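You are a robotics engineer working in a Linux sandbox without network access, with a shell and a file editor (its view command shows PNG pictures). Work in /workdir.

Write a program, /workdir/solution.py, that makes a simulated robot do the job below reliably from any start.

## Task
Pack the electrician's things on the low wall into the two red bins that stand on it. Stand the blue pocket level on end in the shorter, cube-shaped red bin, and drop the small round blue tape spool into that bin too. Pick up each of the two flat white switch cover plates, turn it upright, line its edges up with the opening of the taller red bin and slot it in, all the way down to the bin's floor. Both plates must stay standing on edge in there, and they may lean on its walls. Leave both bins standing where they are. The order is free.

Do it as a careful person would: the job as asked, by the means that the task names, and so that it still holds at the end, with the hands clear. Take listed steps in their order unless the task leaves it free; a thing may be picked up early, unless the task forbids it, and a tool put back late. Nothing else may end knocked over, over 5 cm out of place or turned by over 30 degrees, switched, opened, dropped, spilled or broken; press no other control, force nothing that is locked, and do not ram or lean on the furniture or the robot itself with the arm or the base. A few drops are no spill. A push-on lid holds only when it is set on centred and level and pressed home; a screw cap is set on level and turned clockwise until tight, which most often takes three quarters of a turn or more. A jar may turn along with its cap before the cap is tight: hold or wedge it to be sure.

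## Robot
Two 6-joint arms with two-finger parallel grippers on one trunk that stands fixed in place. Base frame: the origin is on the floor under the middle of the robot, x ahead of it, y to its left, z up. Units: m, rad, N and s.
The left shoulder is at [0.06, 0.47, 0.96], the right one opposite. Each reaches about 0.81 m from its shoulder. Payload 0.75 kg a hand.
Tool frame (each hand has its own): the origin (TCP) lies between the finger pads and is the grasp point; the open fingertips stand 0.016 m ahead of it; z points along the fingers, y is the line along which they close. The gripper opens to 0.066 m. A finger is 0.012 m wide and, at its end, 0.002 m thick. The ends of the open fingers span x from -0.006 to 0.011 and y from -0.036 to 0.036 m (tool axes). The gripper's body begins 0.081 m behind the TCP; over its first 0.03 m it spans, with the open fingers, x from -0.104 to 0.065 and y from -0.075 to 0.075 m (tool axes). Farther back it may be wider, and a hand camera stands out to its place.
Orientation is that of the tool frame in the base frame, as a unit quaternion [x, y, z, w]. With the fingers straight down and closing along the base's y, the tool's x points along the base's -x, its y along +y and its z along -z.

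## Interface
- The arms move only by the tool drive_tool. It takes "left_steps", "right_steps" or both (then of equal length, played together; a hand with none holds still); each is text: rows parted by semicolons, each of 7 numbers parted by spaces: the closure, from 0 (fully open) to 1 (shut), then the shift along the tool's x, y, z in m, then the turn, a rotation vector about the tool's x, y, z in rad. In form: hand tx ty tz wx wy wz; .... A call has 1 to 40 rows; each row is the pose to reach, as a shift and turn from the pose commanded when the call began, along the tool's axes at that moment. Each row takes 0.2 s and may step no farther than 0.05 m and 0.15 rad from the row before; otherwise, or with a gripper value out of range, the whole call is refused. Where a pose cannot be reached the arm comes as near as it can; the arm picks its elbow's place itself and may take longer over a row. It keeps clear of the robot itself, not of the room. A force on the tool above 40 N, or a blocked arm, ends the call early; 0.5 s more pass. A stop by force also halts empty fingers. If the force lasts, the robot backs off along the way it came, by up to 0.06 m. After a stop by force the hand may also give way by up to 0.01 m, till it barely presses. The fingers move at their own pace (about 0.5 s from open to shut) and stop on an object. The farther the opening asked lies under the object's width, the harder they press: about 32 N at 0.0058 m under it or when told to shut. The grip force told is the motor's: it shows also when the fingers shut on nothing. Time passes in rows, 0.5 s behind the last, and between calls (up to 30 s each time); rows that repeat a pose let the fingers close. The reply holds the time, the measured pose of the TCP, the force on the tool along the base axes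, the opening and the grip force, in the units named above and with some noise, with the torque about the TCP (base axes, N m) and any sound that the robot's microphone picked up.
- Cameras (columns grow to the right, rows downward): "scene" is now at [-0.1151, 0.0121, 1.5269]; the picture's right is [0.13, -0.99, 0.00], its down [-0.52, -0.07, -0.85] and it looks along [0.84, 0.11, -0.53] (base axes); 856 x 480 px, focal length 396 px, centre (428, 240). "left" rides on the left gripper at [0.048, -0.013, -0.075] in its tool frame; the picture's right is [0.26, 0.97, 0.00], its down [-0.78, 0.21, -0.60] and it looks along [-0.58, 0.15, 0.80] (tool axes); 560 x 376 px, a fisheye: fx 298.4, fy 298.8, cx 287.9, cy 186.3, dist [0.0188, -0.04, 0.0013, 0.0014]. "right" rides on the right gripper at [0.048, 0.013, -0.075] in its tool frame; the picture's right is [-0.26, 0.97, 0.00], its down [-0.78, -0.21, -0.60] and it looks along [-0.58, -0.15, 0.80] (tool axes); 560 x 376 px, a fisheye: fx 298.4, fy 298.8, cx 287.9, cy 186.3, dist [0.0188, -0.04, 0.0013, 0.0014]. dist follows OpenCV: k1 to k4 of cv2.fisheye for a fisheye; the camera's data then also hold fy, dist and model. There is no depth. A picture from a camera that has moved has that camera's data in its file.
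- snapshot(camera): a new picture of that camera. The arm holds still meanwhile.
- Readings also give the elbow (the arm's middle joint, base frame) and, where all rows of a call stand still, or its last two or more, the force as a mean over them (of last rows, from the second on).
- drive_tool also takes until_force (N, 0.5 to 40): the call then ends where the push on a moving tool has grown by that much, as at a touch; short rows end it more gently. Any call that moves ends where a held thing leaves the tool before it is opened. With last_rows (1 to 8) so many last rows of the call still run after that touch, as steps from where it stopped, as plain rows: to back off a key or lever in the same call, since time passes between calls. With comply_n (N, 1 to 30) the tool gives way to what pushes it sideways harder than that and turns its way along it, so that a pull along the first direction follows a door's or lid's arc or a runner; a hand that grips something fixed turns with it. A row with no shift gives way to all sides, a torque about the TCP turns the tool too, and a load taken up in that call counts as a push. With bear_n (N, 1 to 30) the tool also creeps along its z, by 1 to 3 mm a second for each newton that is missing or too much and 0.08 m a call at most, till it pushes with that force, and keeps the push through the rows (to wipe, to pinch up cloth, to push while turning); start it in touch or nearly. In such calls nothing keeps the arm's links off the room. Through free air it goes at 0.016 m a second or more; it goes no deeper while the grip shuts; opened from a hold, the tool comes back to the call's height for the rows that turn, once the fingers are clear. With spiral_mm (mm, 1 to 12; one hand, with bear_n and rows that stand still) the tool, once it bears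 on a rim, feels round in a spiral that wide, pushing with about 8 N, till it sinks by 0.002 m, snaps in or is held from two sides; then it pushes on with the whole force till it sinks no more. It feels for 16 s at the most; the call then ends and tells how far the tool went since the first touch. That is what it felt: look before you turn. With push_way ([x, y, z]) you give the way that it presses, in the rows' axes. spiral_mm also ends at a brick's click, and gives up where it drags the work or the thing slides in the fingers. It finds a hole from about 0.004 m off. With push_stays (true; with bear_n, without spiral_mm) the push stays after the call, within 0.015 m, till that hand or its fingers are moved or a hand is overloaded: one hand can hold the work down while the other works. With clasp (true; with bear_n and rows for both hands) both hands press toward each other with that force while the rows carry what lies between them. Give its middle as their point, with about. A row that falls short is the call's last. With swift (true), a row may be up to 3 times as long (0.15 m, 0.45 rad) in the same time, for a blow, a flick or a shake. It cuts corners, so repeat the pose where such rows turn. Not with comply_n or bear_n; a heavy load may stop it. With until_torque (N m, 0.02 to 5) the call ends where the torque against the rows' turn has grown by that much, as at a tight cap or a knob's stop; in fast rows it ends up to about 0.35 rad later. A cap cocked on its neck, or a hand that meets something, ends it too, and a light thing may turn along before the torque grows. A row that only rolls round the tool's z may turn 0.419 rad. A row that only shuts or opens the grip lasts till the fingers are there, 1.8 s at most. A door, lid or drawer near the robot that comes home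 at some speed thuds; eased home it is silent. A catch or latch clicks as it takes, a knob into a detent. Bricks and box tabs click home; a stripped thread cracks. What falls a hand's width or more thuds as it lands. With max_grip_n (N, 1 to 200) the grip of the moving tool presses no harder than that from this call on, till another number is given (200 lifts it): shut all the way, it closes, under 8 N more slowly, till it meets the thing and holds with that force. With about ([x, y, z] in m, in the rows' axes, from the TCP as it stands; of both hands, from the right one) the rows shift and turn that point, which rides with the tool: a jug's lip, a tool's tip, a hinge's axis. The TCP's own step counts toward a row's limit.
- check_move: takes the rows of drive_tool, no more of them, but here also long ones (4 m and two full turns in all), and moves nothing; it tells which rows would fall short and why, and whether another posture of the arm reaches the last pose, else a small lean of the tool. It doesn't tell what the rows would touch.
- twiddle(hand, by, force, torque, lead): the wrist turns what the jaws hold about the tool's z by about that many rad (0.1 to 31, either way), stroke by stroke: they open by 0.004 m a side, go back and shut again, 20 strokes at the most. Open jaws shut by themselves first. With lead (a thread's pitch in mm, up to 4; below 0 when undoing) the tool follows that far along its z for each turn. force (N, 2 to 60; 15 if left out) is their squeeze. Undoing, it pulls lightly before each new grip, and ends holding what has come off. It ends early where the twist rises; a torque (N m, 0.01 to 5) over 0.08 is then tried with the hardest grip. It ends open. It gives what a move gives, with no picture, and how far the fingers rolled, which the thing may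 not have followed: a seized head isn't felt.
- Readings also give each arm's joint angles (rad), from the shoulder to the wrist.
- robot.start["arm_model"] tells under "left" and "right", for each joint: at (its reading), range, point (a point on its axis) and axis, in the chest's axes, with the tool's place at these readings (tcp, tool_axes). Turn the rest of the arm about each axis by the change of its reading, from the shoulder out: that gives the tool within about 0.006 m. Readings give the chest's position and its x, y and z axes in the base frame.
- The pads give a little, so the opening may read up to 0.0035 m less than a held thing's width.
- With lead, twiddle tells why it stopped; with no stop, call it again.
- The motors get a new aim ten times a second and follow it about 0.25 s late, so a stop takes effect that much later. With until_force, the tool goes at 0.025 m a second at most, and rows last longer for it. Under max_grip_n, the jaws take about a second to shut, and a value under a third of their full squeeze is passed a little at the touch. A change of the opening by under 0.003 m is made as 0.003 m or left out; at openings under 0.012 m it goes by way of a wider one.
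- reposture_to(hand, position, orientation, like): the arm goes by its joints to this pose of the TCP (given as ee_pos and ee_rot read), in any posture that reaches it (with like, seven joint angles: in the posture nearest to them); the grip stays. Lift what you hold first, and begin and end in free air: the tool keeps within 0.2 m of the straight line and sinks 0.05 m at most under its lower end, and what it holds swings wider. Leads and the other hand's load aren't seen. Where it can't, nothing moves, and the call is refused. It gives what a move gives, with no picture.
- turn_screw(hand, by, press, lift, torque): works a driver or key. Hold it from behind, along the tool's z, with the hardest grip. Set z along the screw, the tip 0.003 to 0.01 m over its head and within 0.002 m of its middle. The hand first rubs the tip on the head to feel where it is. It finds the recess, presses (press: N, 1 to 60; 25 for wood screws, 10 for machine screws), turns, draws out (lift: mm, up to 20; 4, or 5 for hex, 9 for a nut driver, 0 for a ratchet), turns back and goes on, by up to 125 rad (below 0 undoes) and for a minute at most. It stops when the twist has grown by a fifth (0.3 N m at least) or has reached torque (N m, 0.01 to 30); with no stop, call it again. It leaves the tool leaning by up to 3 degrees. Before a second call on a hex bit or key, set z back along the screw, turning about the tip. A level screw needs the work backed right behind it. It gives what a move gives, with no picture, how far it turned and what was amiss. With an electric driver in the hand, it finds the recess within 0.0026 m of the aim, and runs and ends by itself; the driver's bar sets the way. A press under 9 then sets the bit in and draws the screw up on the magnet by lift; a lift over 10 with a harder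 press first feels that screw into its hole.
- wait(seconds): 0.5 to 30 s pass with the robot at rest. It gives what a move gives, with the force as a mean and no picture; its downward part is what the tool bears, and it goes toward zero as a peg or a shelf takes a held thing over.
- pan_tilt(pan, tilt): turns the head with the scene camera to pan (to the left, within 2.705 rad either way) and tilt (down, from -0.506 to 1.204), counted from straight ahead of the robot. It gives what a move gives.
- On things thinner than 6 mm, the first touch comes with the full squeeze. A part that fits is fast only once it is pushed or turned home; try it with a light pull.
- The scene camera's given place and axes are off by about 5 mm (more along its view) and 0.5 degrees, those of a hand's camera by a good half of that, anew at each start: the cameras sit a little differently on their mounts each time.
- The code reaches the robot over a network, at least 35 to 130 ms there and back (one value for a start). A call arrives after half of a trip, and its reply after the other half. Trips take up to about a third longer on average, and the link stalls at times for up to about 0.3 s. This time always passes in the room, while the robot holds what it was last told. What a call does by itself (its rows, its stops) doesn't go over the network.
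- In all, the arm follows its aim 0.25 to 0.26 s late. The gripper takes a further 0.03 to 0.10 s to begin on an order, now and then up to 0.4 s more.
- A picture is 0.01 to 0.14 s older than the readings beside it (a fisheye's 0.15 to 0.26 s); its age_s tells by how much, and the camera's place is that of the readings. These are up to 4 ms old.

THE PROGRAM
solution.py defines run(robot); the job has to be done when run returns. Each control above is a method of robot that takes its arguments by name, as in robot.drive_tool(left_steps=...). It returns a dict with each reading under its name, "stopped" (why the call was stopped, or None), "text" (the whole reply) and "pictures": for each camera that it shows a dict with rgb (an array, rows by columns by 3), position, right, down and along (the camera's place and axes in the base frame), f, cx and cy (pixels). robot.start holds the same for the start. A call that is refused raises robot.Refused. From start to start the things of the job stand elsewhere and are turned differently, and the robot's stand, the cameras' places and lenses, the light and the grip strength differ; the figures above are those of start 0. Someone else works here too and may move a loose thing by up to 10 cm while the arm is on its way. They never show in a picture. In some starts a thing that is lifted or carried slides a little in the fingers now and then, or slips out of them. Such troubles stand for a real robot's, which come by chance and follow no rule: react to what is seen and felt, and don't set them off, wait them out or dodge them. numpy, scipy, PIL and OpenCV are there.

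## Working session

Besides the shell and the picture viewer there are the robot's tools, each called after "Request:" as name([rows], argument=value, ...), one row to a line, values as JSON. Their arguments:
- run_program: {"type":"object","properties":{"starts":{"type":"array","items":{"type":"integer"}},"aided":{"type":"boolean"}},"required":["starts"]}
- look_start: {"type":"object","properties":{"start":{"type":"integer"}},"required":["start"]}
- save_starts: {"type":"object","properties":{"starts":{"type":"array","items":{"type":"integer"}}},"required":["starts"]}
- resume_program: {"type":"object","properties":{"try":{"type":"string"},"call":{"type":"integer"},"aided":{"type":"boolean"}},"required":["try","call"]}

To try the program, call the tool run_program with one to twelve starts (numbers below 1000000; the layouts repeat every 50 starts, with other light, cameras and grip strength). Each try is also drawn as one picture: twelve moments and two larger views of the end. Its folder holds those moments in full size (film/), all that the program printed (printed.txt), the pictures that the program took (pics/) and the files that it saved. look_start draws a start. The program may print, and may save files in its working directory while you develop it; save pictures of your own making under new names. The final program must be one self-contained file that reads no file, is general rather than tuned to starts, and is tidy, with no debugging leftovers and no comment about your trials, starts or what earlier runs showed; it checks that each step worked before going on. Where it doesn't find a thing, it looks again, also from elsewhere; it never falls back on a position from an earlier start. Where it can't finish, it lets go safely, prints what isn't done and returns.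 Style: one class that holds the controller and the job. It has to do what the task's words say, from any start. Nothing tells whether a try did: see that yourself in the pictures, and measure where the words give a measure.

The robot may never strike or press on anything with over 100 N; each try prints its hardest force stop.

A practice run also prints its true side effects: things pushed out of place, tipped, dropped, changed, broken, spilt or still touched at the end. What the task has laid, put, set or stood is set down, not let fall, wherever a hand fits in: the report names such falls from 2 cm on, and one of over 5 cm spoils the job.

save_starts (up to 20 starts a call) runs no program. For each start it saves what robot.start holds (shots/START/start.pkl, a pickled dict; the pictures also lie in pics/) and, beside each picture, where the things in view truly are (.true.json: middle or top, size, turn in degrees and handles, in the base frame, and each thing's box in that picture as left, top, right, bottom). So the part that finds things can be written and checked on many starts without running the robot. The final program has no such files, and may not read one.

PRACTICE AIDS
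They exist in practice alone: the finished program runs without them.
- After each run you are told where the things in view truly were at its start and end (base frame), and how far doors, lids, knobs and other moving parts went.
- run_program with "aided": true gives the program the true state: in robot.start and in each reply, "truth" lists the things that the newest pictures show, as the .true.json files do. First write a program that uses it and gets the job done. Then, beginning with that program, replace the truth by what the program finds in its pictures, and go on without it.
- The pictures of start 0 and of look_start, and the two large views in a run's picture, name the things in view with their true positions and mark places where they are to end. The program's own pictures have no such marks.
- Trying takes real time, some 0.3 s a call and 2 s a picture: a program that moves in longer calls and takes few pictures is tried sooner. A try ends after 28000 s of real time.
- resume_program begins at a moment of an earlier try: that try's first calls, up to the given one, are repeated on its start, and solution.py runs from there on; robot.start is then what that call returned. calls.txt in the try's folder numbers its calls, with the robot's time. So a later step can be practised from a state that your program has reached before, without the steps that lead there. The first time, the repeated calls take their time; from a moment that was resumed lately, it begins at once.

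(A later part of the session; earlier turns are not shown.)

```bash
cd /workdir/dev; sed -n 311,610p p4_exec.py; cat p5_run.py
```

```text
        self.take_turn(hand)
        if not level.packed:
            self.calibrate(hand, level, cube)
            if not level.holder:
                if level.touched:
                    self.find_side(hand)
                self.pick(hand, level, lambda: self.plan_level(hand))
                if hoist := self.plan_hoist(hand):
                    self.follow(hand, hoist.poses, 0.1)
            plan = self.arrive(hand, lambda: self.plan_standing(hand, level.pose), cube, level, second_look=True)
            self.put_in(hand, plan, (2, 3), feel=0.016)
            self.arms[hand].way_out = [self.stand_off(hand, self.tool(hand), -0.06 * self.tool(hand)[:3, 2])]
            self.back_out(hand)
        self.find_standing(self.peer(hand, cube).view)

    def find_side(self, hand):
        """Finds out which of its sides the level lies on, once it has been handled."""
        level, found = self.level, []
        x, y, heading = *level.pose[:2, 3], heading_of(level.pose[:3, 0])
        self.travel(hand, self.viewpoint(hand, level.pose[:3, 3], 5, 0.2))
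        view = self.take(hand)
        for level.model in MODELS["level"], MODELS["level on its side"]:
            lying = frame((x, y, WALL_TOP + level.model.size[2] / 2), Z * heading)
            found.append((self.try_pose(view, level, lying, self.play(level)), level.model))
        best, level.model = max(found, key=lambda pair: pair[0].score)
        self.put(level, best.pose, self.play(level))
        self.absorb(view)

    def find_standing(self, view):
        """Makes sure that the level is in the cube bin, and finds out how it stands there."""
        level, cube, spread = self.level, self.cube, [0.003, 0.003, 0.001] + [3 * DEG] * 3
        stood, length = cube.pose @ level.inside, level.model.size[0]
        if self.choose(view, level, [stood], spread).match < 0.5:
            foot = np.array([*carried(stood, X * length / 2)[:2], WALL_TOP + BIN_FLOOR])
            guesses = [stood]
            for heading, roll in itertools.product(np.arange(0, 360, 20) * DEG, (0, math.pi / 2)):
                way, spot = cube.pose[:3, :2].T @ spin(Z, heading)[:3, 0], carried(inverse(cube.pose), foot)[:2]
                reach = np.min((cube.model.size[:2] / 2 - 0.016 - spot * np.sign(way)) / (np.abs(way) + 1e-6))
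                guesses.append(frame(foot, Z * heading) @ spin(Y, math.atan2(reach, cube.model.size[2]))
                               @ frame(Z * length / 2) @ hanging(roll))
            if self.choose(view, level, guesses, spread).match < 0.4:
                level.packed, level.done, level.pose = False, False, None
                raise Setback("the level isn't seen in the cube bin")
        level.inside = inverse(cube.pose) @ level.pose

    def relay_spool(self):
        """The right hand moves the spool to where the left one reaches it."""
        hand, spool = "right", self.spool
        self.take_turn(hand)
        self.calibrate(hand, *[thing for thing in (self.tall, spool) if thing.pose is not None and not thing.holder])
        if not spool.holder:
            self.pick(hand, spool, lambda: self.plan_spool(hand, spool.pose))
        self.lay_down(hand, costs((0.04, 0.055), 0.05, 0.055), costs(np.arange(-0.04, 0.13, 0.02), 0.01, 0.06),
                      for_other=True)

    def pack_spool(self):
        hand, spool, cube = "left", self.spool, self.cube
        if spool.holder == "right" or not (spool.holder or spool.packed or self.plan_spool(hand, spool.pose)):
            self.relay_spool()
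        self.take_turn(hand)
        if not spool.packed:
            self.calibrate(hand, cube)
            if not spool.holder:
                self.pick(hand, spool, lambda: self.plan_spool(hand, spool.pose))
                if carry := self.plan_carry(hand):
                    self.travel(hand, carry.q)
            self.put_in(hand, self.arrive(hand, lambda: self.plan_drop(hand), cube, spool), (2,))
            spool.pose = None
            self.back_out(hand)
        inside = self.peer(hand, cube)
        if self.level.packed:
            self.find_standing(inside.view)
            level = placed(self.level.model.body, self.level.pose)
            inside.not_red &= np.isinf(first_hit(level, inside.eye, inside.rays, 0.004))
        if inside.not_red.mean() < 0.012:
            spool.packed = False
            raise Setback("the spool isn't seen in the cube bin")

    # ------------------------------------------------------------ the plates

    def stroke(self, hand, plate, hold, press):
        """Slides a plate under two fingertips, one stroke of the way to where it can be pinched.

        The fingertips aim lower than the plate's face by press. Gives the angle by which the plate fell short.
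        """
        plan = self.arrive(hand, lambda: self.plan_sliding(hand, plate, hold), plate)
        self.arms[hand].way_out = plan.poses[:1]
        self.follow(hand, [frame(Z * 0.008) @ plate.pose @ plan.hold])
        self.confirm(hand, plate)
        self.follow(hand, [frame(-Z * press) @ plate.pose @ plan.hold], 0.025)
        self.confirm(hand, plate)
        start, grip = plate.pose, inverse(plate.pose) @ self.tool(hand)
        grip = frame((*grip[:2, 3], plan.hold[2, 3] - press)) @ frame(turn=turn_of(grip))
        self.arms[hand].way_out = [self.stand_off(hand, plan.finish @ grip, Z * (0.04 + press))]
        self.follow(hand, [between(start, plan.finish, share) @ grip for share in np.linspace(0, 1, 6)[1:]], 0.05)
        self.back_out(hand)
        view = self.take(hand)
        guesses = [frame(plan.finish[:3, 3], turn_of(between(start, plan.finish, share)))
                   for share in (1, 0.8, 0.55, 0.3)]
        if self.choose(view, plate, guesses + [start], self.play(plate)).worst < 0.5:
            plate.missed = hand
            raise Setback(f"the {plate.name} didn't slide as planned")
        self.absorb(view)
        return apart(plate.pose, plan.finish)[1]

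    def fetch_plate(self, hand, plate):
        """Slides a plate's end out over the wall's edge and pinches it there."""
        slotting = self.plan_slotting(hand, plate, self.holds)
        if not slotting:
            raise Setback(f"no way found to slot the {plate.name} in")
        plate.hold, press = slotting.hold, 0.006
        for _ in range(10):
            if self.plan_pickup(hand, plate, plate.pose, plate.hold):
                return self.pick(hand, plate, lambda: self.plan_pickup(hand, plate, plate.pose, plate.hold, 0.002))
            if self.stroke(hand, plate, plate.hold, press) > 12 * DEG:
                press = min(0.01, press + 0.002)
        raise Setback(f"the {plate.name} doesn't get to the wall's edge")

    def turn_upright(self, hand, plate):
        """Turns a plate upright well beside its bin. If it has shifted in the fingers, the head finds out how."""
        slotting = self.plan_slotting(hand, plate, [(0, inverse(plate.pose))])
        if not slotting:
            self.holds = [(cost + 0.003 * (hold is plate.hold), hold) for cost, hold in self.holds]
            self.put_back(hand)
            raise Setback(f"the {plate.name} can't be slotted in as it is held")
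        self.travel(hand, self.beside_bin(hand, slotting, costs(range(-60, 106, 15), 0.00002, 15)))
        view = self.take(hand)
        self.blur(plate.slot, np.multiply(self.play(plate), 0.2))
        if not self.gripping(hand) or self.fit(view).report[plate.name].worst > 0.6:
            self.bear_out(view, [plate])
            return
        guesses = [spin(Y, angle * DEG) @ frame(Z * out) @ plate.pose
                   for angle in range(-96, 97, 16) for out in (0, 0.01)]
        for heading in (55, 80, 30):
            headings = costs((heading - 12, heading, heading + 12), 0.0003, heading)
            self.travel(hand, self.beside_bin(hand, slotting, headings))
            view, before = self.take("scene"), plate.pose
            seen = self.choose(view, plate, guesses, self.play(plate))
            if seen.worst < 0.7 or seen.shown < 14:
                plate.pose = before
                continue
            self.absorb(view)
            if seen.shown > 18:
                return

    def pack_plate(self, plate):
        hand, tall = "right", self.tall
        self.take_turn(hand)
        if not plate.packed:
            self.calibrate(hand, tall, plate)
            if not plate.holder:
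                self.fetch_plate(hand, plate)
            self.turn_upright(hand, plate)
            plan = self.arrive(hand, lambda: self.plan_slotting(hand, plate, [(0, inverse(plate.pose))]), tall, plate,
                               second_look=True)
            self.put_in(hand, plan, (2, 4))
            plate.stand = plan.stand
            above = self.stand_off(hand, self.tool(hand), Z * 0.055)
            self.arms[hand].way_out = [above, self.stand_off(hand, above, Z * 0.01 - 0.04 * self.toward(hand, above))]
            self.back_out(hand)
        self.find_slotted(self.peer(hand, tall), plate)

    def find_slotted(self, inside, plate):
        """Makes sure that a plate is in the tall bin, and finds out how it has come to rest.

        Its likely poses are drawn and compared with what the picture shows beyond the plate before it.
        """
        tall, half, (turn, aside) = self.tall, plate.model.size / 2, plate.stand
        earlier = [other.inside for other in self.plates if other.packed and other is not plate]
        walls = first_hit(placed(tall.model.body, tall.pose), inside.eye, inside.rays)
        top = abs(spin(Z, turn)[:2, 1] @ tall.model.size[:2]) / 2 - BIN_WALL - 1.3 * half[2]

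        def detail(picture):
            picture = picture.reshape(inside.free.shape)
            return ((cv2.GaussianBlur(picture, None, 0.8) - cv2.GaussianBlur(picture, None, 4)) * inside.free).ravel()

        def drawn(poses):
            """How plates would look: fading downward, with a dark slot, and with a light or a dark top edge."""
            pictures, nearest = np.zeros((2, len(walls))), walls
            for pose in poses:
                hit = first_hit(placed(plate.model.body, tall.pose @ pose), inside.eye, inside.rays)
                spots = carried(inverse(tall.pose @ pose), inside.eye + np.minimum(hit, 1)[:, None] * inside.rays)
                slot = np.all(np.abs(spots[:, :2]) < (0.008, 0.004), axis=1)
                shades = 1 - np.outer((0, 0.7), spots[:, 0] < 0.0001 - half[0])
                pictures = np.where(hit < nearest, (0.62 - 7 * spots[:, 0] - 1.3 * slot) * shades, pictures)
                nearest = np.minimum(nearest, hit)
            return np.array([detail(picture) for picture in pictures])

        def resting(foot, side, skew, layer):
            tilt = abs(side) * math.asin((side * (top - 2.1 * half[2] * layer) - foot) / (2 * half[0]))
            return self.slotted(turn + skew * DEG, foot, lean=tilt)

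        known = drawn(earlier)
        explain = np.linalg.pinv(known)

        def novel(details):
            return unit(details - details @ explain @ known)

        seen = novel(detail(np.sqrt(inside.rgb[..., 1])))
        ways = costs((-3, 0, 3), 0.002), costs(range(len(earlier) + 1), 0)
        outcomes = choices(costs(aside + np.linspace(-0.015, 0.015, 13), 3, aside), costs((-1, 0, 1), 0.04), *ways)
        for side in (-1, 1):
            outcomes += choices({side * (0.004 - top): 0.03, side * (0.009 - top): 0.03}, {side: 0}, *ways)
        poses = [(cost, resting(*choice)) for cost, choice in outcomes]
        score, best = max(((np.max(novel(drawn([*earlier, pose])) @ seen) - cost, pose) for cost, pose in poses
                           if all(apart(pose, other)[0] > 0.004 for other in earlier)), key=lambda pair: pair[0])
        if score < 0.11 or inside.not_red.mean() < 0.02:
            plate.packed, plate.pose = False, None
            raise Setback(f"the {plate.name} isn't seen in the tall bin")
        self.stow(plate, best)

    # ------------------------------------------------------------ the job

    def prepare(self):
        for hand in HANDS:
            self.swing(hand, self.parking(hand))
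            self.sight_fingers(hand)
        self.survey()

    def recover(self):
        """Gets the hands out of tight places and finds out where the things are."""
        self.order("wait", seconds=1.0)
        for hand in HANDS:
            load = self.held(hand)
            if load and not self.gripping(hand):
                load.pose = load.holder = None
            if self.held(hand) and not self.arms[hand].way_out and self.place(load)[2, 3] < WALL_TOP + 0.22:
                self.arms[hand].way_out = [self.stand_off(hand, self.tool(hand), Z * 0.02)]
            self.back_out(hand)
            if not self.held(hand):
                if self.arms[hand].gap == 0:
                    self.set_gap(hand, FULL_GAP)
                self.park(hand)
        self.survey()
        if any(self.held(hand) and self.bin_for(self.held(hand)).pose is None for hand in HANDS):
            self.clear_hands()
            self.survey()

    def persist(self, step, tries):
        """Tries a step till it works, looking at everything afresh after each setback."""
        for _ in range(tries):
            try:
                if self.upset and self.wall.pose is not None:
                    self.recover()
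                self.upset = False
                step()
                return
            except (Setback, self.robot.Refused) as setback:
                print(f"Setback: {setback}")
                self.upset = True

    def pack(self, thing):
        if thing is self.spool and thing.touched and thing.pose is None:
            thing.packed = True  # It may have fallen into its bin, which is looked into next.
        for needed in (self.bin_for(thing), thing):
            if needed.pose is None and not needed.packed:
                raise Setback(f"the {needed.name} isn't found")
        if thing is self.level:
            self.pack_level()
        elif thing is self.spool:
            self.pack_spool()
        else:
            self.pack_plate(thing)
        thing.done = True

    def empty_hands(self):
        for hand in HANDS:
            if self.held(hand):
                self.put_back(hand)

    def clear_hands(self):
        self.empty_hands()
        for hand in HANDS:
            self.park(hand)

    def work(self):
        """The level goes in before the spool, which would lie in its way; of the plates, the one nearer to the bin."""
        self.persist(self.prepare, 3)
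        for last_round in (False, True):
            plates = sorted(self.plates, key=lambda plate: math.inf if plate.pose is None else -plate.pose[1, 3])
            for thing in (self.level, self.spool, *plates):
                if not thing.done and (thing is not self.spool or self.level.done or last_round):
                    self.persist(partial(self.pack, thing), 5)
                    self.persist(self.empty_hands, 3)
        self.persist(self.clear_hands, 3)
        for thing in (self.level, self.spool, *self.plates):
            if not (thing.done and thing.packed):
                print(f"Not done: the {thing.name} isn't packed.")
            elif thing is not self.spool and slant_of(thing.pose) > 30 * DEG:
                print(f"The {thing.name} is in its bin, but seems to lean by over 30 degrees.")


def run(robot):
    Packer(robot).work()
```

```bash
cd /workdir/runs/043_start84; cut -c1-220 debug.txt | head -120
```

```text
 v03 c11 scene sur 3 wall 0.99/41; tall 0.79/57; cube 0.88/46 (-3,3,0,1°); leve 0.86/38 (-2,4,-0,0°); spoo 0.86/24 (0,4,0,0°); firs 0.92/34 (-4,6,-0,-0°); seco 0.81/34 (-4,5,-0,-0°);
   c12 gap 0.066 -> 0.0660
 v04 c15 left sur 12 wall 1.00/31; cube 0.86/136 (-2,7,0,-0°); leve 0.73/39 (-2,5,-0,-0°);
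 v05 c18 left sur 10 cube 0.93/85 (-1,7,0,-0°); leve 0.72/148 (-1,6,-0,0°); spoo 0.92/43 (0,5,0,0°);
  PLAN level 0.1s ('cl 0.0128', array([ 0.65,  0.64,  1.07, -0.4 ,  1.44,  1.65]), '', '', '')
 v06 c22 left sur 4 wall 0.99/9; cube 0.75/79 (-1,7,0,-0°); leve 0.89/126 (-1,6,-0,0°);
 v07 c25 left sur 1 cube 0.70/83 (-1,7,0,-0°); leve 0.90/120 (-1,7,-0,0°);
 v08 c28 left sur 2 cube 0.60/85 (-2,7,0,-0°); leve 0.91/111 (-2,6,-0,0°);
   c29 gap 0.000 -> 0.0313
 v09 c32 left sur 3 cube 0.75/47 (-2,8,0,-0°); leve 0.99/65 (-2,7,1,-1°);
  PLAN cube bin 0.0s ('cl 0.0122', array([ 0.24,  0.03,  1.75, -0.81,  0.59, -2.  ]), '', '', '')
   ROUTE [(571, 258, 1003), (573, 279, 1045), (575, 300, 1062), (577, 321, 1073), (579, 342, 1081), (581, 363, 1085), (583, 385, 1086), (585, 406, 1084), (587, 427, 1070)]
   RECONSIDER v10 level 0.82/0.46/65 False moved 0 mm 0°
 v10 c44 left sur 4 cube 0.98/53 (-1,9,0,-0°); leve 0.46/65 (-2,11,0,-1°);
 v11 c46 scene sur 1 wall 0.98/42; tall 0.80/57; cube 0.88/30 (-2,9,0,-0°); leve 0.81/5 (-1,10,0,12°); spoo 0.82/24 (-1,7,0,0°); firs 0.93/34 (-3,7,-0,-0°); seco 0.81/34 (-3,7,-0,-0°);
   RECONSIDER v12 level 0.82/0.45/65 False moved 0 mm 0°
 v12 c50 left sur 1 cube 0.99/53 (-1,9,0,-0°); leve 0.45/65 (-2,10,0,-17°);
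   RECONSIDER v13 level 0.76/0.39/44 True moved 41 mm 2°
 v13 c53 left sur 1 cube 0.97/24 (-2,9,0,-0°); leve 0.87/50 (-1,9,42,45°);
Setback: the level has met something on its way down
 v14 c66 scene sur 0 wall 0.98/41; tall 0.80/57; cube 0.76/31 (-2,9,0,0°); spoo 0.85/24 (-1,7,0,0°); firs 0.92/34 (-3,6,-0,-0°); seco 0.82/34 (-3,7,-0,-0°);
  PLAN cube bin 0.1s None
Setback: the left hand finds no way to reach the cube bin
 v15 c71 scene sur 0 wall 0.99/41; tall 0.80/57; cube 0.77/31 (-2,9,0,0°); spoo 0.86/24 (-1,7,0,0°); firs 0.93/34 (-3,6,-0,-0°); seco 0.82/34 (-3,7,-0,-0°);
  PLAN cube bin 0.0s None
Setback: the left hand finds no way to reach the cube bin
 v16 c76 scene sur 0 wall 0.99/41; tall 0.80/57; cube 0.82/30 (-2,9,0,0°); spoo 0.86/24 (-0,7,0,0°); firs 0.93/34 (-3,6,-0,-0°); seco 0.82/34 (-3,7,-0,-0°);
  PLAN cube bin 0.1s None
Setback: the left hand finds no way to reach the cube bin
 v17 c81 scene sur 1 wall 0.99/41; tall 0.81/57; cube 0.68/30 (-3,11,0,-0°); spoo 0.86/24 (-0,7,0,0°); firs 0.93/34 (-3,6,-0,-0°); seco 0.81/34 (-3,7,-0,-0°);
  PLAN cube bin 0.0s None
Setback: the left hand finds no way to reach the cube bin
 v18 c86 scene sur 0 wall 0.99/41; tall 0.81/57; cube 0.87/33 (-2,9,0,-1°); leve 0.67/5 (9,9,40,3°); spoo 0.87/24 (-0,7,0,0°); firs 0.93/34 (-3,6,-0,-0°); seco 0.82/34 (-3,6,-0,-1°);
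  PLAN level 0.0s ('cl 0.0140', array([ 0.53,  0.67,  1.08, -0.45,  1.32,  1.56]), '', '', '')
   ROUTE [(576, 407, 1103), (574, 389, 1100), (573, 371, 1091), (572, 352, 1077), (570, 334, 1058), (569, 315, 1032), (568, 297, 1001), (566, 278, 965), (565, 260, 922)]
 v19 c96 left sur 3 cube 0.26/12 (-13,45,0,-8°); leve 0.81/51 (-28,-23,-2,0°);
   release left at [0.5739 0.2679 0.8958] err [ 0.4 -1.3 -0.2] 0.5° F [6.2, -4.0, 7.1] gap 0.0313
   c99 gap 0.056 -> 0.0561
 v20 c102 left sur 1 cube 0.00/61 (-13,45,0,-7°); leve 0.77/101 (-31,-28,-0,-0°);
   c106 gap 0.066 -> 0.0660
 v21 c110 right sur 3 wall 0.99/53; tall 0.95/98 (-2,6,1,1°); leve 0.00/7 (-31,-28,-0,-0°); spoo 0.65/5 (-1,7,0,0°); firs 0.93/89 (-3,6,-0,-0°); seco 0.79/99 (-3,6,-0,-0°);
 v22 c113 right sur 3 tall 0.89/103 (-1,6,1,1°); firs 0.91/86 (-2,6,-0,-0°); seco 0.98/102 (-3,7,-0,-0°);
  PLAN second plate 0.1s ('cl 0.0105', array([ 0.44,  0.79,  0.77, -0.03,  1.6 ,  2.74]), '', '', '')
 v23 c118 right sur 2 tall 0.96/26 (-1,6,1,0°); firs 0.99/14 (-2,6,-0,-0°); seco 0.98/124 (-2,6,-0,-0°);
 v24 c121 right sur 0 tall 0.99/19 (-1,6,1,0°); firs 0.94/15 (-2,6,-0,-0°); seco 0.98/117 (-2,6,-0,-0°);
 v25 c124 right sur 4 tall 0.99/17 (-1,6,1,0°); firs 0.98/17 (-2,6,-0,0°); seco 0.93/114 (-3,7,-0,-0°);
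 v26 c128 right sur 1 firs 0.99/69 (-2,6,-0,0°); seco 0.97/122 (-2,6,-0,0°);
   STROKE press 6 turned 28 short 4
  PLAN second plate 0.0s ('cl 0.0091', array([ 0.78,  0.46,  2.4 ,  0.48, -1.31,  1.42]), '', '', '')
   c129 gap 0.036 -> 0.0361
 v27 c136 right sur 4 wall 0.92/21; tall 0.98/25 (-2,5,1,1°);
 v28 c138 scene sur 1 wall 0.99/31; tall 0.83/58 (-2,5,1,1°); cube 0.02/46 (-12,45,0,-7°); leve 0.30/38 (-30,-29,-0,-0°); spoo 0.86/24 (-0,6,0,0°); firs 0.82/33 (-3,4,-0,0°); seco 0.74/23 (-2,5,-0,0°);
 v29 c141 scene sur 0 wall 0.92/31; tall 0.84/57 (-2,5,1,1°); cube 0.02/46 (-12,45,0,-7°); leve 0.31/38 (-30,-29,-0,-0°); spoo 0.87/24 (-0,6,0,0°); firs 0.72/33 (-2,4,-0,-0°); seco 0.89/24 (-2,5,-0,0°);
 v30 c144 scene sur 0 wall 0.95/30; tall 0.83/57 (-2,5,1,1°); cube 0.02/46 (-12,45,0,-7°); leve 0.29/38 (-30,-29,-0,-0°); spoo 0.87/24 (-0,6,0,0°); firs 0.76/31 (-2,4,-0,-0°); seco 0.99/17 (-2,5,-0,0°);
   c145 gap 0.000 -> 0.0044
 v31 c148 scene sur 0 wall 0.99/29; tall 0.83/57 (-2,5,1,1°); cube 0.02/46 (-12,45,0,-7°); leve 0.28/38 (-30,-29,-0,-0°); spoo 0.87/24 (0,6,0,0°); firs 0.91/28 (-2,4,-0,-0°); seco 0.97/20 (-2,5,1,-0°);
   ROUTE [(535, -232, 910), (543, -249, 943), (551, -265, 957), (559, -281, 968), (567, -297, 976)]
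 v32 c154 right sur 4 tall 0.92/102 (-2,5,1,1°); seco 0.99/22 (-1,5,-1,1°);
  PLAN tall bin 0.2s ('cl 0.0055', array([0.55, 0.34, 1.1 , 0.39, 0.92, 2.31]), array([-4.,  3.]), 'drop 1', 'hold 30')
   ROUTE [(569, -298, 977), (564, -249, 1057), (559, -199, 1085), (554, -149, 1097), (550, -100, 1087)]
 v33 c161 right sur 4 tall 0.78/9 (-1,5,1,1°); cube 0.08/18 (-12,44,0,-7°); leve 0.18/60 (-29,-29,-0,-0°); spoo 0.95/39 (-1,6,0,0°); seco 1.00/22 (-1,5,-0,1°);
 v34 c163 scene sur 0 wall 0.99/40; tall 0.89/50 (-1,5,1,1°); cube 0.02/45 (-12,44,0,-7°); leve 0.28/38 (-29,-29,-0,-0°); spoo 0.86/24 (-0,6,0,0°); firs 0.93/34 (-2,4,-0,-0°); seco 0.94/24 (-1,5,-0,1°);
 v35 c167 right sur 3 tall 0.96/40 (-1,5,1,1°); leve 0.11/46 (-29,-29,-0,-0°); spoo 0.92/41 (-1,6,0,0°); seco 1.00/23 (-1,4,-0,1°);
 v36 c171 right sur 1 tall 0.98/68 (-0,5,1,1°); leve 0.00/16 (-29,-29,-0,-0°); spoo 0.92/50 (-1,6,0,0°); seco 0.99/23 (-0,5,1,2°);
   release right at [ 0.5744 -0.082   0.9893] err [ 1.6 -1.9  0.1] 0.4° F [-17.3, -11.3, -2.7] gap 0.0044
   c174 gap 0.013 -> 0.0133
   STOP 175 stopped in row 3 (right hand): the force on the tool passed its limit at 40 N (the readings are from after the stop); the commanded pose is now the measured one
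   STOP 176 stopped (right hand): the force on the tool passed its limit at 40 N (the readings are from after the stop); the commanded pose is now the measured one
Setback: the right arm was stopped: stopped (right hand): the force on the tool passed its limit at 40 N (the readings are from after the stop); the commanded pose is now the measured one
 v37 c184 scene sur 0 wall 0.99/43; tall 0.81/58; cube 0.85/47 (-1,8,0,0°); leve 0.83/36 (-1,7,-0,-0°); spoo 0.84/24 (-1,6,0,0°); firs 0.94/34 (-2,4,-0,-0°);
   c185 gap 0.066 -> 0.0660
 v38 c190 right sur 2 tall 0.97/135 (-0,4,1,1°); spoo 0.94/41 (-1,6,0,0°); firs 0.88/28 (-2,4,-0,-0°);
   TRUTH v38 [('switch c', (0.573, -0.094, 0.933), -25.0), ('tall par', (0.573, -0.093, 0.939), -110.0)]
   SLOTTED second plate planned [-4.  3.] est [-0. -2. -6.] lean 0 true [-1. -0. -6.]
  PLAN first plate 3.7s ('cl 0.0099', array([ 0.18,  0.58,  1.14, -0.03,  1.44,  0.17]), '', '', '')
   RECONSIDER v39 first plate 0.00/0.00/124 False moved 0 mm 0°
Setback: the first plate isn't where it was
 v40 c201 scene sur 0 wall 0.99/43; tall 0.82/58; cube 0.83/48 (-1,8,0,0°); leve 0.83/36 (-1,7,-0,-0°); spoo 0.85/24 (-0,6,0,0°); firs 0.96/35 (-3,4,-0,-0°);
  PLAN first plate 0.6s ('cl 0.0118', array([ 0.3 ,  0.7 ,  0.94, -0.03,  1.52,  0.28]), '', '', '')
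 v41 c205 right sur 4 firs 1.00/124 (-2,4,-0,-0°);
 v42 c208 right sur 1 firs 0.99/117 (-1,4,-0,-0°);
 v43 c211 right sur 2 firs 0.98/116 (-2,5,-0,-0°);
 v44 c215 right sur 0 firs 0.99/107 (-1,4,-0,-0°);
   STROKE press 6 turned 14 short 16
  PLAN first plate 0.3s ('cl 0.0118', array([ 0.31,  0.63,  1.06, -0.03,  1.47,  0.54]), '', '', '')
 v45 c218 right sur 0 firs 0.94/126 (-1,4,-0,-0°);
 v46 c221 right sur 0 firs 0.95/117 (-1,5,-0,-0°);
 v47 c224 right sur 7 firs 0.93/115 (-1,4,-0,-0°);
 v48 c228 right sur 0 firs 1.00/106 (-1,4,-0,0°);
   STROKE press 8 turned 17 short 21
  PLAN first plate 0.4s ('cl 0.0118', array([ 0.33,  0.58,  1.14, -0.03,  1.43,  0.87]), '', '', '')
 v49 c231 right sur 0 firs 0.95/125 (-1,4,-0,0°);
 v50 c234 right sur 0 firs 0.96/117 (-1,4,-0,0°);
 v51 c237 right sur 10 firs 0.62/115 (-2,3,-0,0°);
 v52 c241 right sur 0 firs 0.99/109 (-1,4,-0,0°);
   STROKE press 10 turned 19 short 10
  PLAN first plate 0.2s ('cl 0.0118', array([ 0.34,  0.57,  1.15, -0.03,  1.43,  1.22]), '', '', '')
 v53 c244 right sur 0 firs 0.99/125 (-1,4,-0,0°);
 v54 c247 right sur 0 firs 1.00/117 (-1,4,-0,0°);
   RECONSIDER v55 first plate 0.79/0.21/114 True moved 2 mm 0°
 v55 c250 right sur 0 firs 0.91/115 (-2,5,-0,-0°);
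 v56 c254 right sur 0 firs 0.99/123 (-2,3,-0,-0°);
   STROKE press 10 turned 39 short 0
  PLAN first plate 0.0s ('cl 0.0120', array([ 0.04,  0.44,  2.45, -0.79, -1.38,  1.72]), '', '', '')
   c255 gap 0.036 -> 0.0361
 v57 c261 right sur 3 wall 0.99/9; tall 0.96/49 (-1,4,1,0°);
 v58 c263 scene sur 1 wall 0.99/30; tall 0.84/58 (-1,5,1,1°); cube 0.80/48 (-1,8,0,0°); leve 0.82/36 (0,7,-0,-0°); spoo 0.87/24 (1,6,0,0°); firs 0.66/25 (-1,3,-0,-0°);
 v59 c266 scene sur 0 wall 0.99/30; tall 0.83/57 (-1,4,1,1°); cube 0.84/48 (-1,8,0,0°); leve 0.82/36 (0,7,-0,-0°); spoo 0.87/24 (1,6,0,0°); firs 0.89/23 (-1,3,-0,-0°);
 v60 c269 scene sur 0 wall 0.99/30; tall 0.83/57 (-1,4,1,1°); cube 0.84/48 (-1,8,0,0°); leve 0.84/36 (0,7,-0,-0°); spoo 0.88/24 (1,6,0,0°); firs 0.95/18 (-1,3,-0,-0°);
   c270 gap 0.000 -> 0.0044
 v61 c273 scene sur 0 wall 0.99/31; tall 0.83/57 (-1,4,1,1°); cube 0.81/48 (-1,8,0,0°); leve 0.84/36 (0,7,-0,-0°); spoo 0.88/24 (1,6,0,0°); firs 0.99/19 (-1,4,-0,0°);
   ROUTE [(537, -299, 910), (545, -299, 915), (553, -298, 927), (560, -298, 948), (568, -298, 977)]
   ROUTE [(568, -298, 977), (568, -298, 977), (568, -298, 977), (568, -298, 977), (568, -298, 977)]
   SHOWN v63 0.99/0.99/20
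 v63 c285 scene sur 0 wall 0.99/43; tall 0.82/57 (-1,4,1,1°); cube 0.81/48 (-1,8,0,0°); leve 0.83/36 (0,7,-0,-0°); spoo 0.89/24 (1,6,0,0°); firs 0.99/20 (-2,5,1,1°);
  PLAN tall bin 0.5s ('cl 0.0061', array([0.54, 0.5 , 0.87, 0.49, 1.04, 2.37]), array([-4., 10.]), 'drop 26', 'hold 45')
   ROUTE [(567, -299, 977), (562, -246, 1055), (558, -192, 1081), (553, -139, 1093), (548, -85, 1082)]
 v64 c292 right sur 6 cube 0.80/35 (-0,8,0,0°); leve 0.83/55 (0,7,-0,0°); spoo 0.97/21 (1,6,0,0°); firs 1.00/13 (0,3,0,-0°);
 v65 c294 scene sur 1 wall 0.99/39; tall 0.87/47 (-0,4,1,1°); cube 0.82/48 (-0,8,0,0°); leve 0.85/36 (0,7,-0,0°); spoo 0.88/24 (1,6,0,0°); firs 0.96/24 (1,4,-1,2°);
 v66 c298 right sur 1 cube 0.78/26 (-0,8,0,0°); leve 0.83/47 (0,7,-0,0°); spoo 0.96/28 (1,6,0,0°); firs 1.00/13 (0,4,0,2°);
```

```bash
cd /workdir/dev; cat harness.py; cat x4.py; cat x6.py; cat off.py; cat t55.py; cat t20.py; cat sum.sh
```

```text
VERBOSE=False
import builtins
_LOG=open('debug.txt','w')
def dbg(*a):
    builtins.print(*a,file=_LOG); _LOG.flush()
def print(*a):
    dbg(*a); builtins.print(*a)
class Dev(Packer):
    def __init__(s,robot):
        super().__init__(robot); s.log=[]; s.n=0; s.calls=0; s.truth=None; s.t0=time.time(); s.views=[]
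    def order(s,control,**a):
        try: r=super().order(control,**a)
        except s.robot.Refused as e:
            s.calls+=1; dbg('   REFUSED',s.calls,control,str(e)[:200]); raise
        s.calls+=1
        if 'truth' in r and control=='snapshot': s.truth=r['truth']
        if control!='snapshot':
            s.log.append(dict(n=s.calls,control=control,args=a,reply={k:v for k,v in r.items() if k not in('pictures','truth')},
              goal={h:s.arms[h].goal.copy() for h in HANDS},ways={h:s.arms[h].ways.copy() for h in HANDS},trim={h:s.arms[h].trim.copy() for h in HANDS},held={h:bool(s.held(h)) for h in HANDS}))
            if r.get('stopped'): dbg('   STOP',s.calls,r['stopped'])
            if 'sound' in r.get('text','').lower() or 'thud' in r.get('text',''): dbg('   SOUND',s.calls,[l for l in r['text'].split('\n') if 'sound' in l.lower() or 'thud' in l])
        return r
    def take(s,camera):
        v=super().take(camera); s.n+=1; v.n=s.n; v.truth=s.truth
        s.views.append(dict(n=s.n,view=Record(**{**v.__dict__,'image':v.image.astype(np.float16),'free':v.free.astype(np.float16)}),state=s.state.copy(),cov=s.covariance.copy(),things={k:(None if t.pose is None else t.pose.copy(),t.holder) for k,t in s.things.items()},
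            extra={k:dict(packed=t.packed,inside=t.inside,stand=t.stand) for k,t in s.things.items()},reading={k:v for k,v in s.reading.items() if k not in('pictures','truth')}))
        return v
    def fit(s,view,only=None):
        r=super().fit(view,only); s.last=r; return r
    def absorb(s,view):
        super().absorb(view); r=s.last
        cv2.imwrite('v%02d_%s.jpg'%(view.n,view.camera),overlay(s,view,r.report,1.3),[1,88])
        cmp={n:(d,y) for n,d,y,k,t in compare(s,s.true(view))}
        dbg(' v%02d c%d %s sur %.0f'%(view.n,s.calls,view.camera,r.surprise),' '.join('%s %.2f/%d%s;'%(n[:4],q.worst,q.shown,' (%.0f,%.0f,%.0f,%.0f°)'%(*cmp[n][0],cmp[n][1]) if n in cmp else '') for n,q in r.report.items() if q.shown>3))
        return view
    def true(s,view):
        return view.truth if isinstance(view.truth,list) else (view.truth or {}).get('things',[]) if view.truth else []
    def peer(s,h,vessel):
        r=super().peer(h,vessel)
        tr=[k for k in s.true(r.view) if 'centre' in k and k['name'] in TRUE_NAME.values() and np.linalg.norm(k['centre'][:2]-vessel.pose[:2,3])<.06]
        dbg('   TRUTH v%d'%r.view.n,[(k['name'][:8],tuple(float(x) for x in np.round(k['centre'],3)),k.get('yaw')) for k in tr])
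        s.inside=r
        return r
    def find_slotted(s,inside,plate):
        super().find_slotted(inside,plate); T=plate.inside
        tr=[carried(inverse(s.tall.pose),np.array(k['centre'])-np.array(b['centre'])+s.tall.pose[:3,3]) for k in s.true(inside.view) if 'plate' in k['name'] and k['centre'][2]>.9 for b in s.true(inside.view) if b['name']=='tall parts bin' and 'centre' in b]
        dbg('   SLOTTED',plate.name,'planned',np.round(np.array(plate.stand)*[1/DEG,1e3]),'est',np.round(T[:3,3]*1e3),'lean %.0f'%(slant_of(T)/DEG),'true',*[np.round(t*1e3) for t in tr])
    def choose(s,v,t,poses,spread):
        r=super().choose(v,t,poses,spread)
        if t.holder and len(poses)>20: dbg('   SHOWN v%d %.2f/%.2f/%d'%(v.n,r.match,r.worst,r.shown))
        if t.packed: dbg('   LEVEL of %d match %.2f worst %.2f shown %d lean %.0f'%(len(poses),r.match,r.worst,r.shown,math.acos(min(1,abs(r.pose[2,0])))/DEG))
        return r
    def pack_spool(s):
        s.inside=None
        try: super().pack_spool()
        finally:
            if s.inside: dbg('   SPOOL blue %.3f'%s.inside.not_red.mean())
    def follow(s,h,poses,speed=.08):
        super().follow(h,poses,speed)
        if VERBOSE: s.err(h,'c%d'%s.calls)
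    def reconsider(s,v,t,m):
        p=t.pose; r=super().reconsider(v,t,m)
        dbg('   RECONSIDER v%d'%v.n,t.name,'%.2f/%.2f/%d'%(m.match,m.worst,m.shown),r,'moved %.0f mm %.0f°'%(apart(p,t.pose)[0]*1e3,apart(p,t.pose)[1]/DEG))
        return r
    def route(s,h,a,b):
        r=super().route(h,a,b)
        if s.held(h): dbg('   ROUTE',[tuple(int(x) for x in carried(s.tool_at(h,q),s.held(h).pose[:3,3])*1e3) for q in [a]+r])
        return r
    def stroke(s,h,p,hold,press):
        a=p.pose; r=super().stroke(h,p,hold,press); dbg('   STROKE press %.0f turned %.0f short %.0f'%(press*1e3,apart(a,p.pose)[1]/DEG,r/DEG)); return r
    def distrust(s,h):
        dbg('   DISTRUST',h); super().distrust(h)
    def release(s,h,g):
        s.err(h,'release'); return super().release(h,g)
    def set_gap(s,h,g,**o):
        super().set_gap(h,g,**o); dbg('   c%d gap %.3f -> %.4f'%(s.calls,g,s.reading[h+'_finger_gap']))
    def arrive(s,h,mk,*th,**o):
        def m():
            t=time.time(); p=mk(); dbg('  PLAN',th[0].name,'%.1fs'%(time.time()-t),p and ('cl %.4f'%p.clearance,np.round(p.q,2),np.round(np.array(p.stand)*[1/DEG,1e3]) if hasattr(p,'stand') else '','drop %.0f'%((p.path[-1][2,3]+.0065)*1e3) if hasattr(p,'stand') else '','hold %.0f'%(heading_of(p.hold[:3,2])/DEG) if hasattr(p,'stand') else '')); return p
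        return super().arrive(h,m,*th,**o)
    def err(s,h,tag=''):
        a=s.tool(h); b=s.tool_at(h,s.arms[h].goal)
        dbg('   %s %s at %s err %s %.1f° F %s gap %.4f'%(tag,h,np.round(a[:3,3],4),np.round((a-b)[:3,3]*1e3,1),apart(a,b)[1]/DEG,s.reading[h+'_contact_force'],s.reading[h+'_finger_gap']))
    def dump(s):
        pickle.dump(dict(log=s.log,views=s.views,start={k:v for k,v in s.robot.start.items() if k not in('pictures','truth')}),open('log.pkl','wb'))
        print('calls',s.calls,'pictures',s.n,'real %.0f s'%(time.time()-s.t0),'sim',s.reading['time_s'])
        dbg('offsets',np.round(s.state[18:30]/DEG,1))

def run(robot):
    P=Dev(robot)
    try: experiment(P)
    except Exception: print(traceback.format_exc())
    P.dump()
def experiment(P): P.work()
def experiment(P):
    P.persist(P.prepare,3)
    for thing in (P.level,P.spool):
        P.persist(partial(P.pack,thing),5); P.persist(P.empty_hands,3)
    P.persist(P.clear_hands,3)
import pickle,sys,json,copy
exec(open('/workdir/dev/p1_base.py').read()+open('/workdir/dev/p2_ctrl.py').read()+open('/workdir/dev/p3_job.py').read()+open('/workdir/dev/p4_exec.py').read()+open('/workdir/dev/devtools.py').read())
np.set_printoptions(precision=2,suppress=True,linewidth=200)
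class Fake:
    Refused=Exception
    def __init__(s,st): s.start=st
def load(run):
    import glob
    L=pickle.load(open(glob.glob(f'/workdir/runs/{run}'+('' if 'start' in run else '*')+'/log.pkl')[0],'rb'))
    for r in L['views']:
        r['view'].image=r['view'].image.astype(np.float32); r['view'].free=r['view'].free.astype(np.float32)
    return L
def restore(L,r):
    P=Packer(Fake(L['start'])); P.reading=r['reading']; P.state=r['state'].copy(); P.covariance=r['cov'].copy()
    for k,(p,h) in r['things'].items(): P.things[k].pose=p; P.things[k].holder=h
    return P
def truthlist(v): return v.truth if isinstance(v.truth,list) else (v.truth or {}).get('things',[])
def at(run,n):
    L=run if isinstance(run,dict) else load(run); r=[r for r in L['views'] if r['n']==n][0]; P=restore(L,r); v=r['view']; P.angles=v.joints
    for k,x in r.get('extra',{}).items(): P.things[k].packed=x['packed']; P.things[k].inside=x['inside']; P.things[k].stand=x['stand']
    for h in HANDS: P.arms[h].goal=v.joints[h]
    first=[q for q in L['views'] if q['n']>3][0]
    ys=[placed(P.things[k].model.body,p).points[:,1] for k,(p,h) in first['things'].items() if p is not None and k!='wall' and not h]
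    P.span=(min(y.min() for y in ys),max(y.max() for y in ys))
    P.fence_off()
    return P,v
exec(open('off.py').read())
import glob
run=sys.argv[1]; L=load(run); ims=[]
for n in map(int,sys.argv[2].split(',')):
    P,v=at(L,n); r=P.fit(v); im=overlay(P,v,r.report,1.3)
    t=[t for t in P.things.values() if t.holder]
    if v.camera=='scene' and t:
        cam=P.poses_in(v,P.state)[0]; c=project(v.lens,cam,P.place(t[0])[None,:3,3])[0]
        raw=np.clip(v.image*1.25,0,255).astype(np.uint8)[...,::-1].copy(); x0,y0=int(c[0])-70,int(c[1])-55
        im=cv2.resize(raw[max(0,y0):y0+94,x0:x0+140],None,fx=4,fy=4,interpolation=cv2.INTER_CUBIC)
        for u in _PX.get(t[0].name,[]): cv2.circle(im,tuple(int(a) for a in (u+.5-[x0,max(0,y0)])*4),1,(0,255,0),-1)
    im=cv2.resize(im,(560,376)); cv2.putText(im,str(n),(5,20),0,.7,(0,255,255),2); ims.append(im)
    if t:
        T=t[0].pose; tr=[k for k in truthlist(v) if k['name']==TRUE_NAME[t[0].name] and 'centre' in k]
        tr=min(tr,key=lambda k:np.linalg.norm(k['centre']-P.place(t[0])[:3,3])) if tr else None
        print(n,v.camera,'est in hand',T[:3,3]*1e3,'true centre in hand',tr and carried(inverse(P.tool(t[0].holder)),np.array(tr['centre']))*1e3,{k:(round(q.match,2),round(q.worst,2),q.shown) for k,q in r.report.items() if k==t[0].name})
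while len(ims)%3: ims.append(ims[0]*0)
cv2.imwrite('/tmp/a.png',np.vstack([np.hstack(ims[i:i+3]) for i in range(0,len(ims),3)]))
exec(open('/workdir/dev/off.py').read())
np.set_printoptions(precision=3,suppress=True,linewidth=200)
L=load(sys.argv[1]); a,b=int(sys.argv[2]),int(sys.argv[3]); h=sys.argv[4] if len(sys.argv)>4 else 'right'
for e in L['log']:
    if a<=e['n']<=b:
        r=e['reply']; R=Rotation.from_quat(r[h+'_ee_rot']).as_matrix()
        print(e['n'],e['control'],r['time_s'],np.array(r[h+'_ee_pos']),'z',R[:,2],'y',R[:,1],'F',r[h+'_contact_force'],'gap',r[h+'_finger_gap'],'q',np.delete(r[h+'_joint angles'],2),'goal',e['goal'][h],r.get('stopped'))
        if e['control']=='drive_tool': print('      ',str(e['args'])[:400])
#!/bin/bash
# slotting outcomes of runs
for d in "$@"; do echo "== $(basename $d)"; grep -E "TRUTH.*switch|SLOTTED|Setback|SHOWN|DISTRUST|RECONS|STOP|REFUSED|Trace|Error" $d/debug.txt | sed "s/'switch c', //g; s/('tall par'/(bin/; s/  */ /g" | uniq | head -${N:-14} | cut -c1-${W:-150}; done
```

```bash
cd /workdir/dev; python3 t55.py 043_start84 9,10,11,12,13,19; python3 t20.py 043_start84 44 100 left | grep -v "^   " | cut -c1-210 | grep -v wait
```

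```text
9 left est in hand [-19.14   0.    24.99] true centre in hand [-15.55  -5.36  23.21] {'level': (np.float64(0.99), np.float64(0.99), 65)}
10 left est in hand [-19.67  -0.28  24.48] true centre in hand [-21.96   9.7   23.37] {'level': (np.float64(0.74), np.float64(0.42), 65)}
11 scene est in hand [-19.04   0.03  24.77] true centre in hand [-20.4    9.81  23.28] {'level': (np.float64(0.75), np.float64(0.75), 5)}
12 left est in hand [-18.76   0.12  25.06] true centre in hand [-20.11  10.33  23.83] {'level': (np.float64(0.83), np.float64(0.47), 65)}
13 left est in hand [-18.67   0.17  24.99] true centre in hand [-19.85   9.61  24.01] {'level': (np.float64(0.73), np.float64(0.38), 45)}
19 left est in hand [18.11  1.3   3.98] true centre in hand [-15.95  -7.41  21.58] {'level': (np.float64(0.82), np.float64(0.79), 51)}
47 drive_tool 55.8 [0.573 0.43  1.089] z [ 0.799  0.226 -0.557] y [ 0.34  -0.934  0.108] F [-14.6, 4.6, -6.6] gap 0.0313 q [ 0.236  0.031  1.733 -0.785  0.613 -2.025] goal [ 0.234  0.035  1.726 -0.789  0.608 -2
48 drive_tool 57.5 [0.572 0.432 1.052] z [ 0.803  0.227 -0.551] y [ 0.344 -0.932  0.117] F [2.4, -2.2, 5.7] gap 0.0313 q [ 0.234  0.056  1.834 -0.944  0.525 -1.829] goal [ 0.234  0.067  1.823 -0.946  0.536 -1.8
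51 drive_tool 61.4 [0.574 0.435 1.01 ] z [ 0.795  0.248 -0.553] y [ 0.362 -0.926  0.106] F [2.6, -0.3, 5.3] gap 0.0313 q [ 0.234  0.119  1.902 -1.155  0.483 -1.588] goal [ 0.236  0.117  1.904 -1.162  0.487 -1.5
54 drive_tool 65.8 [0.574 0.439 0.978] z [ 0.807  0.268 -0.526] y [ 0.369 -0.925  0.094] F [-1.2, -0.1, 19.3] gap 0.0313 q [ 0.236  0.175  1.967 -1.45   0.469 -1.278] goal [ 0.241  0.219  1.977 -1.419  0.475 -1
55 drive_tool 66.8 [0.574 0.439 0.978] z [ 0.805  0.269 -0.528] y [ 0.37  -0.925  0.092] F [2.9, 0.8, 26.4] gap 0.0313 q [ 0.237  0.175  1.967 -1.449  0.473 -1.279] goal [ 0.241  0.219  1.977 -1.419  0.475 -1.2
56 drive_tool 67.8 [0.573 0.438 0.978] z [ 0.804  0.274 -0.528] y [ 0.372 -0.924  0.087] F [6.3, 0.7, 27.0] gap 0.0313 q [ 0.241  0.175  1.967 -1.447  0.48  -1.283] goal [ 0.241  0.219  1.977 -1.419  0.475 -1.2
57 drive_tool 68.8 [0.573 0.438 0.978] z [ 0.804  0.274 -0.527] y [ 0.371 -0.925  0.086] F [7.2, -1.8, 29.4] gap 0.0313 q [ 0.241  0.175  1.969 -1.447  0.482 -1.283] goal [ 0.241  0.219  1.977 -1.419  0.475 -1.
58 drive_tool 70.4 [0.566 0.435 0.979] z [ 0.777  0.267 -0.571] y [ 0.375 -0.923  0.079] F [-2.8, 3.1, 3.2] gap 0.0313 q [ 0.246  0.154  1.957 -1.272  0.487 -1.454] goal [ 0.241  0.171  1.943 -1.274  0.484 -1.4
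60 drive_tool 73.5 [0.566 0.432 0.987] z [ 0.764  0.246 -0.596] y [ 0.359 -0.93   0.078] F [-0.2, -1.3, -10.2] gap 0.0313 q [ 0.243  0.138  1.93  -1.136  0.485 -1.604] goal [ 0.236  0.117  1.904 -1.162  0.487 -
61 drive_tool 75.3 [0.57  0.429 1.028] z [ 0.772  0.231 -0.592] y [ 0.346 -0.934  0.087] F [-0.3, -0.1, -9.8] gap 0.0313 q [ 0.241  0.089  1.85  -0.932  0.532 -1.84 ] goal [ 0.234  0.067  1.823 -0.948  0.534 -1
62 drive_tool 77.1 [0.572 0.426 1.069] z [ 0.776  0.216 -0.592] y [ 0.328 -0.941  0.086] F [-1.0, 1.7, -10.3] gap 0.0313 q [ 0.239  0.052  1.752 -0.761  0.609 -2.051] goal [ 0.234  0.035  1.726 -0.79   0.607 -2
63 drive_tool 78.3 [0.572 0.425 1.07 ] z [ 0.789  0.206 -0.579] y [ 0.323 -0.941  0.105] F [16.7, -5.0, 2.8] gap 0.0313 q [ 0.239  0.047  1.765 -0.782  0.583 -2.018] goal [ 0.235  0.028  1.745 -0.815  0.587 -1.
64 pan_tilt 79.4 [0.572 0.425 1.07 ] z [ 0.789  0.207 -0.579] y [ 0.325 -0.94   0.106] F [16.5, -5.1, 2.0] gap 0.0313 q [ 0.239  0.045  1.766 -0.782  0.581 -2.018] goal [ 0.235  0.028  1.745 -0.815  0.587 -1.99
68 drive_tool 84.2 [0.567 0.42  1.067] z [ 0.765  0.19  -0.616] y [ 0.308 -0.947  0.09 ] F [-13.9, 4.4, -6.3] gap 0.0313 q [ 0.244  0.044  1.752 -0.695  0.614 -2.114] goal [ 0.239  0.031  1.717 -0.717  0.623 -2
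69 pan_tilt 85.2 [0.567 0.42  1.067] z [ 0.762  0.194 -0.618] y [ 0.313 -0.946  0.088] F [-13.6, 6.0, -5.5] gap 0.0313 q [ 0.244  0.045  1.751 -0.695  0.62  -2.114] goal [ 0.239  0.031  1.717 -0.717  0.623 -2.1
73 drive_tool 89.5 [0.563 0.415 1.066] z [ 0.736  0.184 -0.652] y [ 0.299 -0.952  0.069] F [-14.4, 5.0, -7.7] gap 0.0313 q [ 0.251  0.049  1.726 -0.62   0.668 -2.201] goal [ 0.245  0.033  1.696 -0.638  0.666 -2
74 pan_tilt 90.5 [0.563 0.415 1.067] z [ 0.736  0.181 -0.652] y [ 0.296 -0.952  0.07 ] F [-12.7, 4.4, -6.4] gap 0.0313 q [ 0.251  0.049  1.724 -0.62   0.668 -2.201] goal [ 0.245  0.033  1.696 -0.638  0.666 -2.1
78 drive_tool 94.7 [0.56  0.408 1.065] z [ 0.706  0.167 -0.688] y [ 0.28  -0.958  0.055] F [-11.9, 3.8, -4.5] gap 0.0313 q [ 0.262  0.058  1.695 -0.552  0.719 -2.279] goal [ 0.253  0.039  1.668 -0.572  0.717 -2
79 pan_tilt 95.8 [0.561 0.407 1.065] z [ 0.706  0.168 -0.688] y [ 0.282 -0.958  0.056] F [-10.9, 3.8, -4.1] gap 0.0313 q [ 0.262  0.058  1.693 -0.55   0.719 -2.279] goal [ 0.253  0.039  1.668 -0.572  0.717 -2.2
83 drive_tool 100.1 [0.557 0.4   1.064] z [ 0.676  0.149 -0.722] y [ 0.259 -0.965  0.043] F [-15.0, 4.6, -8.5] gap 0.0313 q [ 0.269  0.065  1.663 -0.485  0.77  -2.354] goal [ 0.262  0.048  1.635 -0.51   0.771 -
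84 pan_tilt 101.2 [0.557 0.4   1.065] z [ 0.676  0.15  -0.722] y [ 0.26  -0.965  0.043] F [-14.7, 4.3, -6.3] gap 0.0313 q [ 0.269  0.066  1.66  -0.483  0.773 -2.354] goal [ 0.262  0.048  1.635 -0.51   0.771 -2.
87 reposture_to 104.5 [0.561 0.379 1.081] z [ 0.683  0.143 -0.716] y [ 0.544 -0.755  0.367] F [-14.4, 6.8, -7.3] gap 0.0313 q [ 0.318  0.086  1.583 -0.49   0.834 -1.852] goal [ 0.319  0.09   1.573 -0.502  0.84 
88 reposture_to 105.6 [0.565 0.354 1.076] z [ 0.654  0.143 -0.743] y [ 0.727 -0.389  0.565] F [-14.9, 6.8, -8.4] gap 0.0313 q [ 0.368  0.145  1.506 -0.489  0.908 -1.363] goal [ 0.369  0.146  1.499 -0.494  0.909
89 reposture_to 106.8 [0.569 0.333 1.066] z [ 0.618  0.15  -0.772] y [0.773 0.068 0.631] F [-15.3, 8.8, -8.8] gap 0.0313 q [ 0.408  0.211  1.428 -0.482  0.977 -0.876] goal [ 0.409  0.214  1.418 -0.486  0.978 -0
90 reposture_to 107.9 [0.575 0.316 1.052] z [ 0.574  0.167 -0.802] y [0.645 0.511 0.568] F [-16.1, 8.9, -8.7] gap 0.0313 q [ 0.438  0.291  1.342 -0.473  1.051 -0.393] goal [ 0.439  0.29   1.338 -0.478  1.048 -0
91 reposture_to 109.1 [0.579 0.301 1.031] z [ 0.519  0.193 -0.833] y [0.35  0.841 0.413] F [-17.2, 9.3, -7.6] gap 0.0313 q [ 0.463  0.374  1.267 -0.466  1.121  0.099] goal [ 0.462  0.373  1.264 -0.47   1.117  0
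92 reposture_to 110.2 [0.58  0.29  1.002] z [ 0.454  0.225 -0.862] y [-0.051  0.973  0.227] F [-19.3, 11.5, -6.8] gap 0.0313 q [ 0.482  0.457  1.21  -0.457  1.182  0.59 ] goal [ 0.482  0.461  1.199 -0.462  1.18
93 reposture_to 111.3 [0.577 0.28  0.966] z [ 0.371  0.265 -0.89 ] y [-0.466  0.882  0.068] F [-19.1, 10.9, -4.8] gap 0.0313 q [ 0.503  0.553  1.152 -0.447  1.251  1.075] goal [ 0.502  0.558  1.14  -0.454  1.25
94 reposture_to 112.5 [0.571 0.268 0.923] z [ 0.278  0.315 -0.908] y [-0.804  0.593 -0.04 ] F [-20.9, 13.3, -4.1] gap 0.0313 q [ 0.525  0.667  1.087 -0.438  1.323  1.564] goal [ 0.527  0.669  1.078 -0.446  1.32
97 drive_tool 115.0 [0.57  0.266 0.922] z [ 0.269  0.311 -0.911] y [-0.807  0.59  -0.036] F [15.4, -8.0, -2.3] gap 0.0313 q [ 0.527  0.668  1.086 -0.429  1.328  1.566] goal [ 0.529  0.666  1.082 -0.437  1.326  
98 drive_tool 116.8 [0.571 0.266 0.885] z [ 0.277  0.31  -0.91 ] y [-0.813  0.58  -0.05 ] F [6.2, -4.0, 7.1] gap 0.0313 q [ 0.529  0.703  1.152 -0.447  1.23   1.63 ] goal [ 0.529  0.704  1.152 -0.453  1.236  1.
99 drive_tool 118.2 [0.571 0.266 0.884] z [ 0.276  0.312 -0.909] y [-0.813  0.58  -0.048] F [-6.8, 3.5, 2.6] gap 0.0561 q [ 0.529  0.705  1.152 -0.447  1.23   1.63 ] goal [ 0.529  0.704  1.152 -0.453  1.236  1.
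100 drive_tool 119.9 [0.557 0.25  0.92 ] z [ 0.264  0.32  -0.91 ] y [-0.809  0.588 -0.028] F [-1.8, 3.1, -8.3] gap 0.0561 q [ 0.569  0.668  1.091 -0.435  1.347  1.606] goal [ 0.572  0.661  1.1   -0.442  1.34   
```

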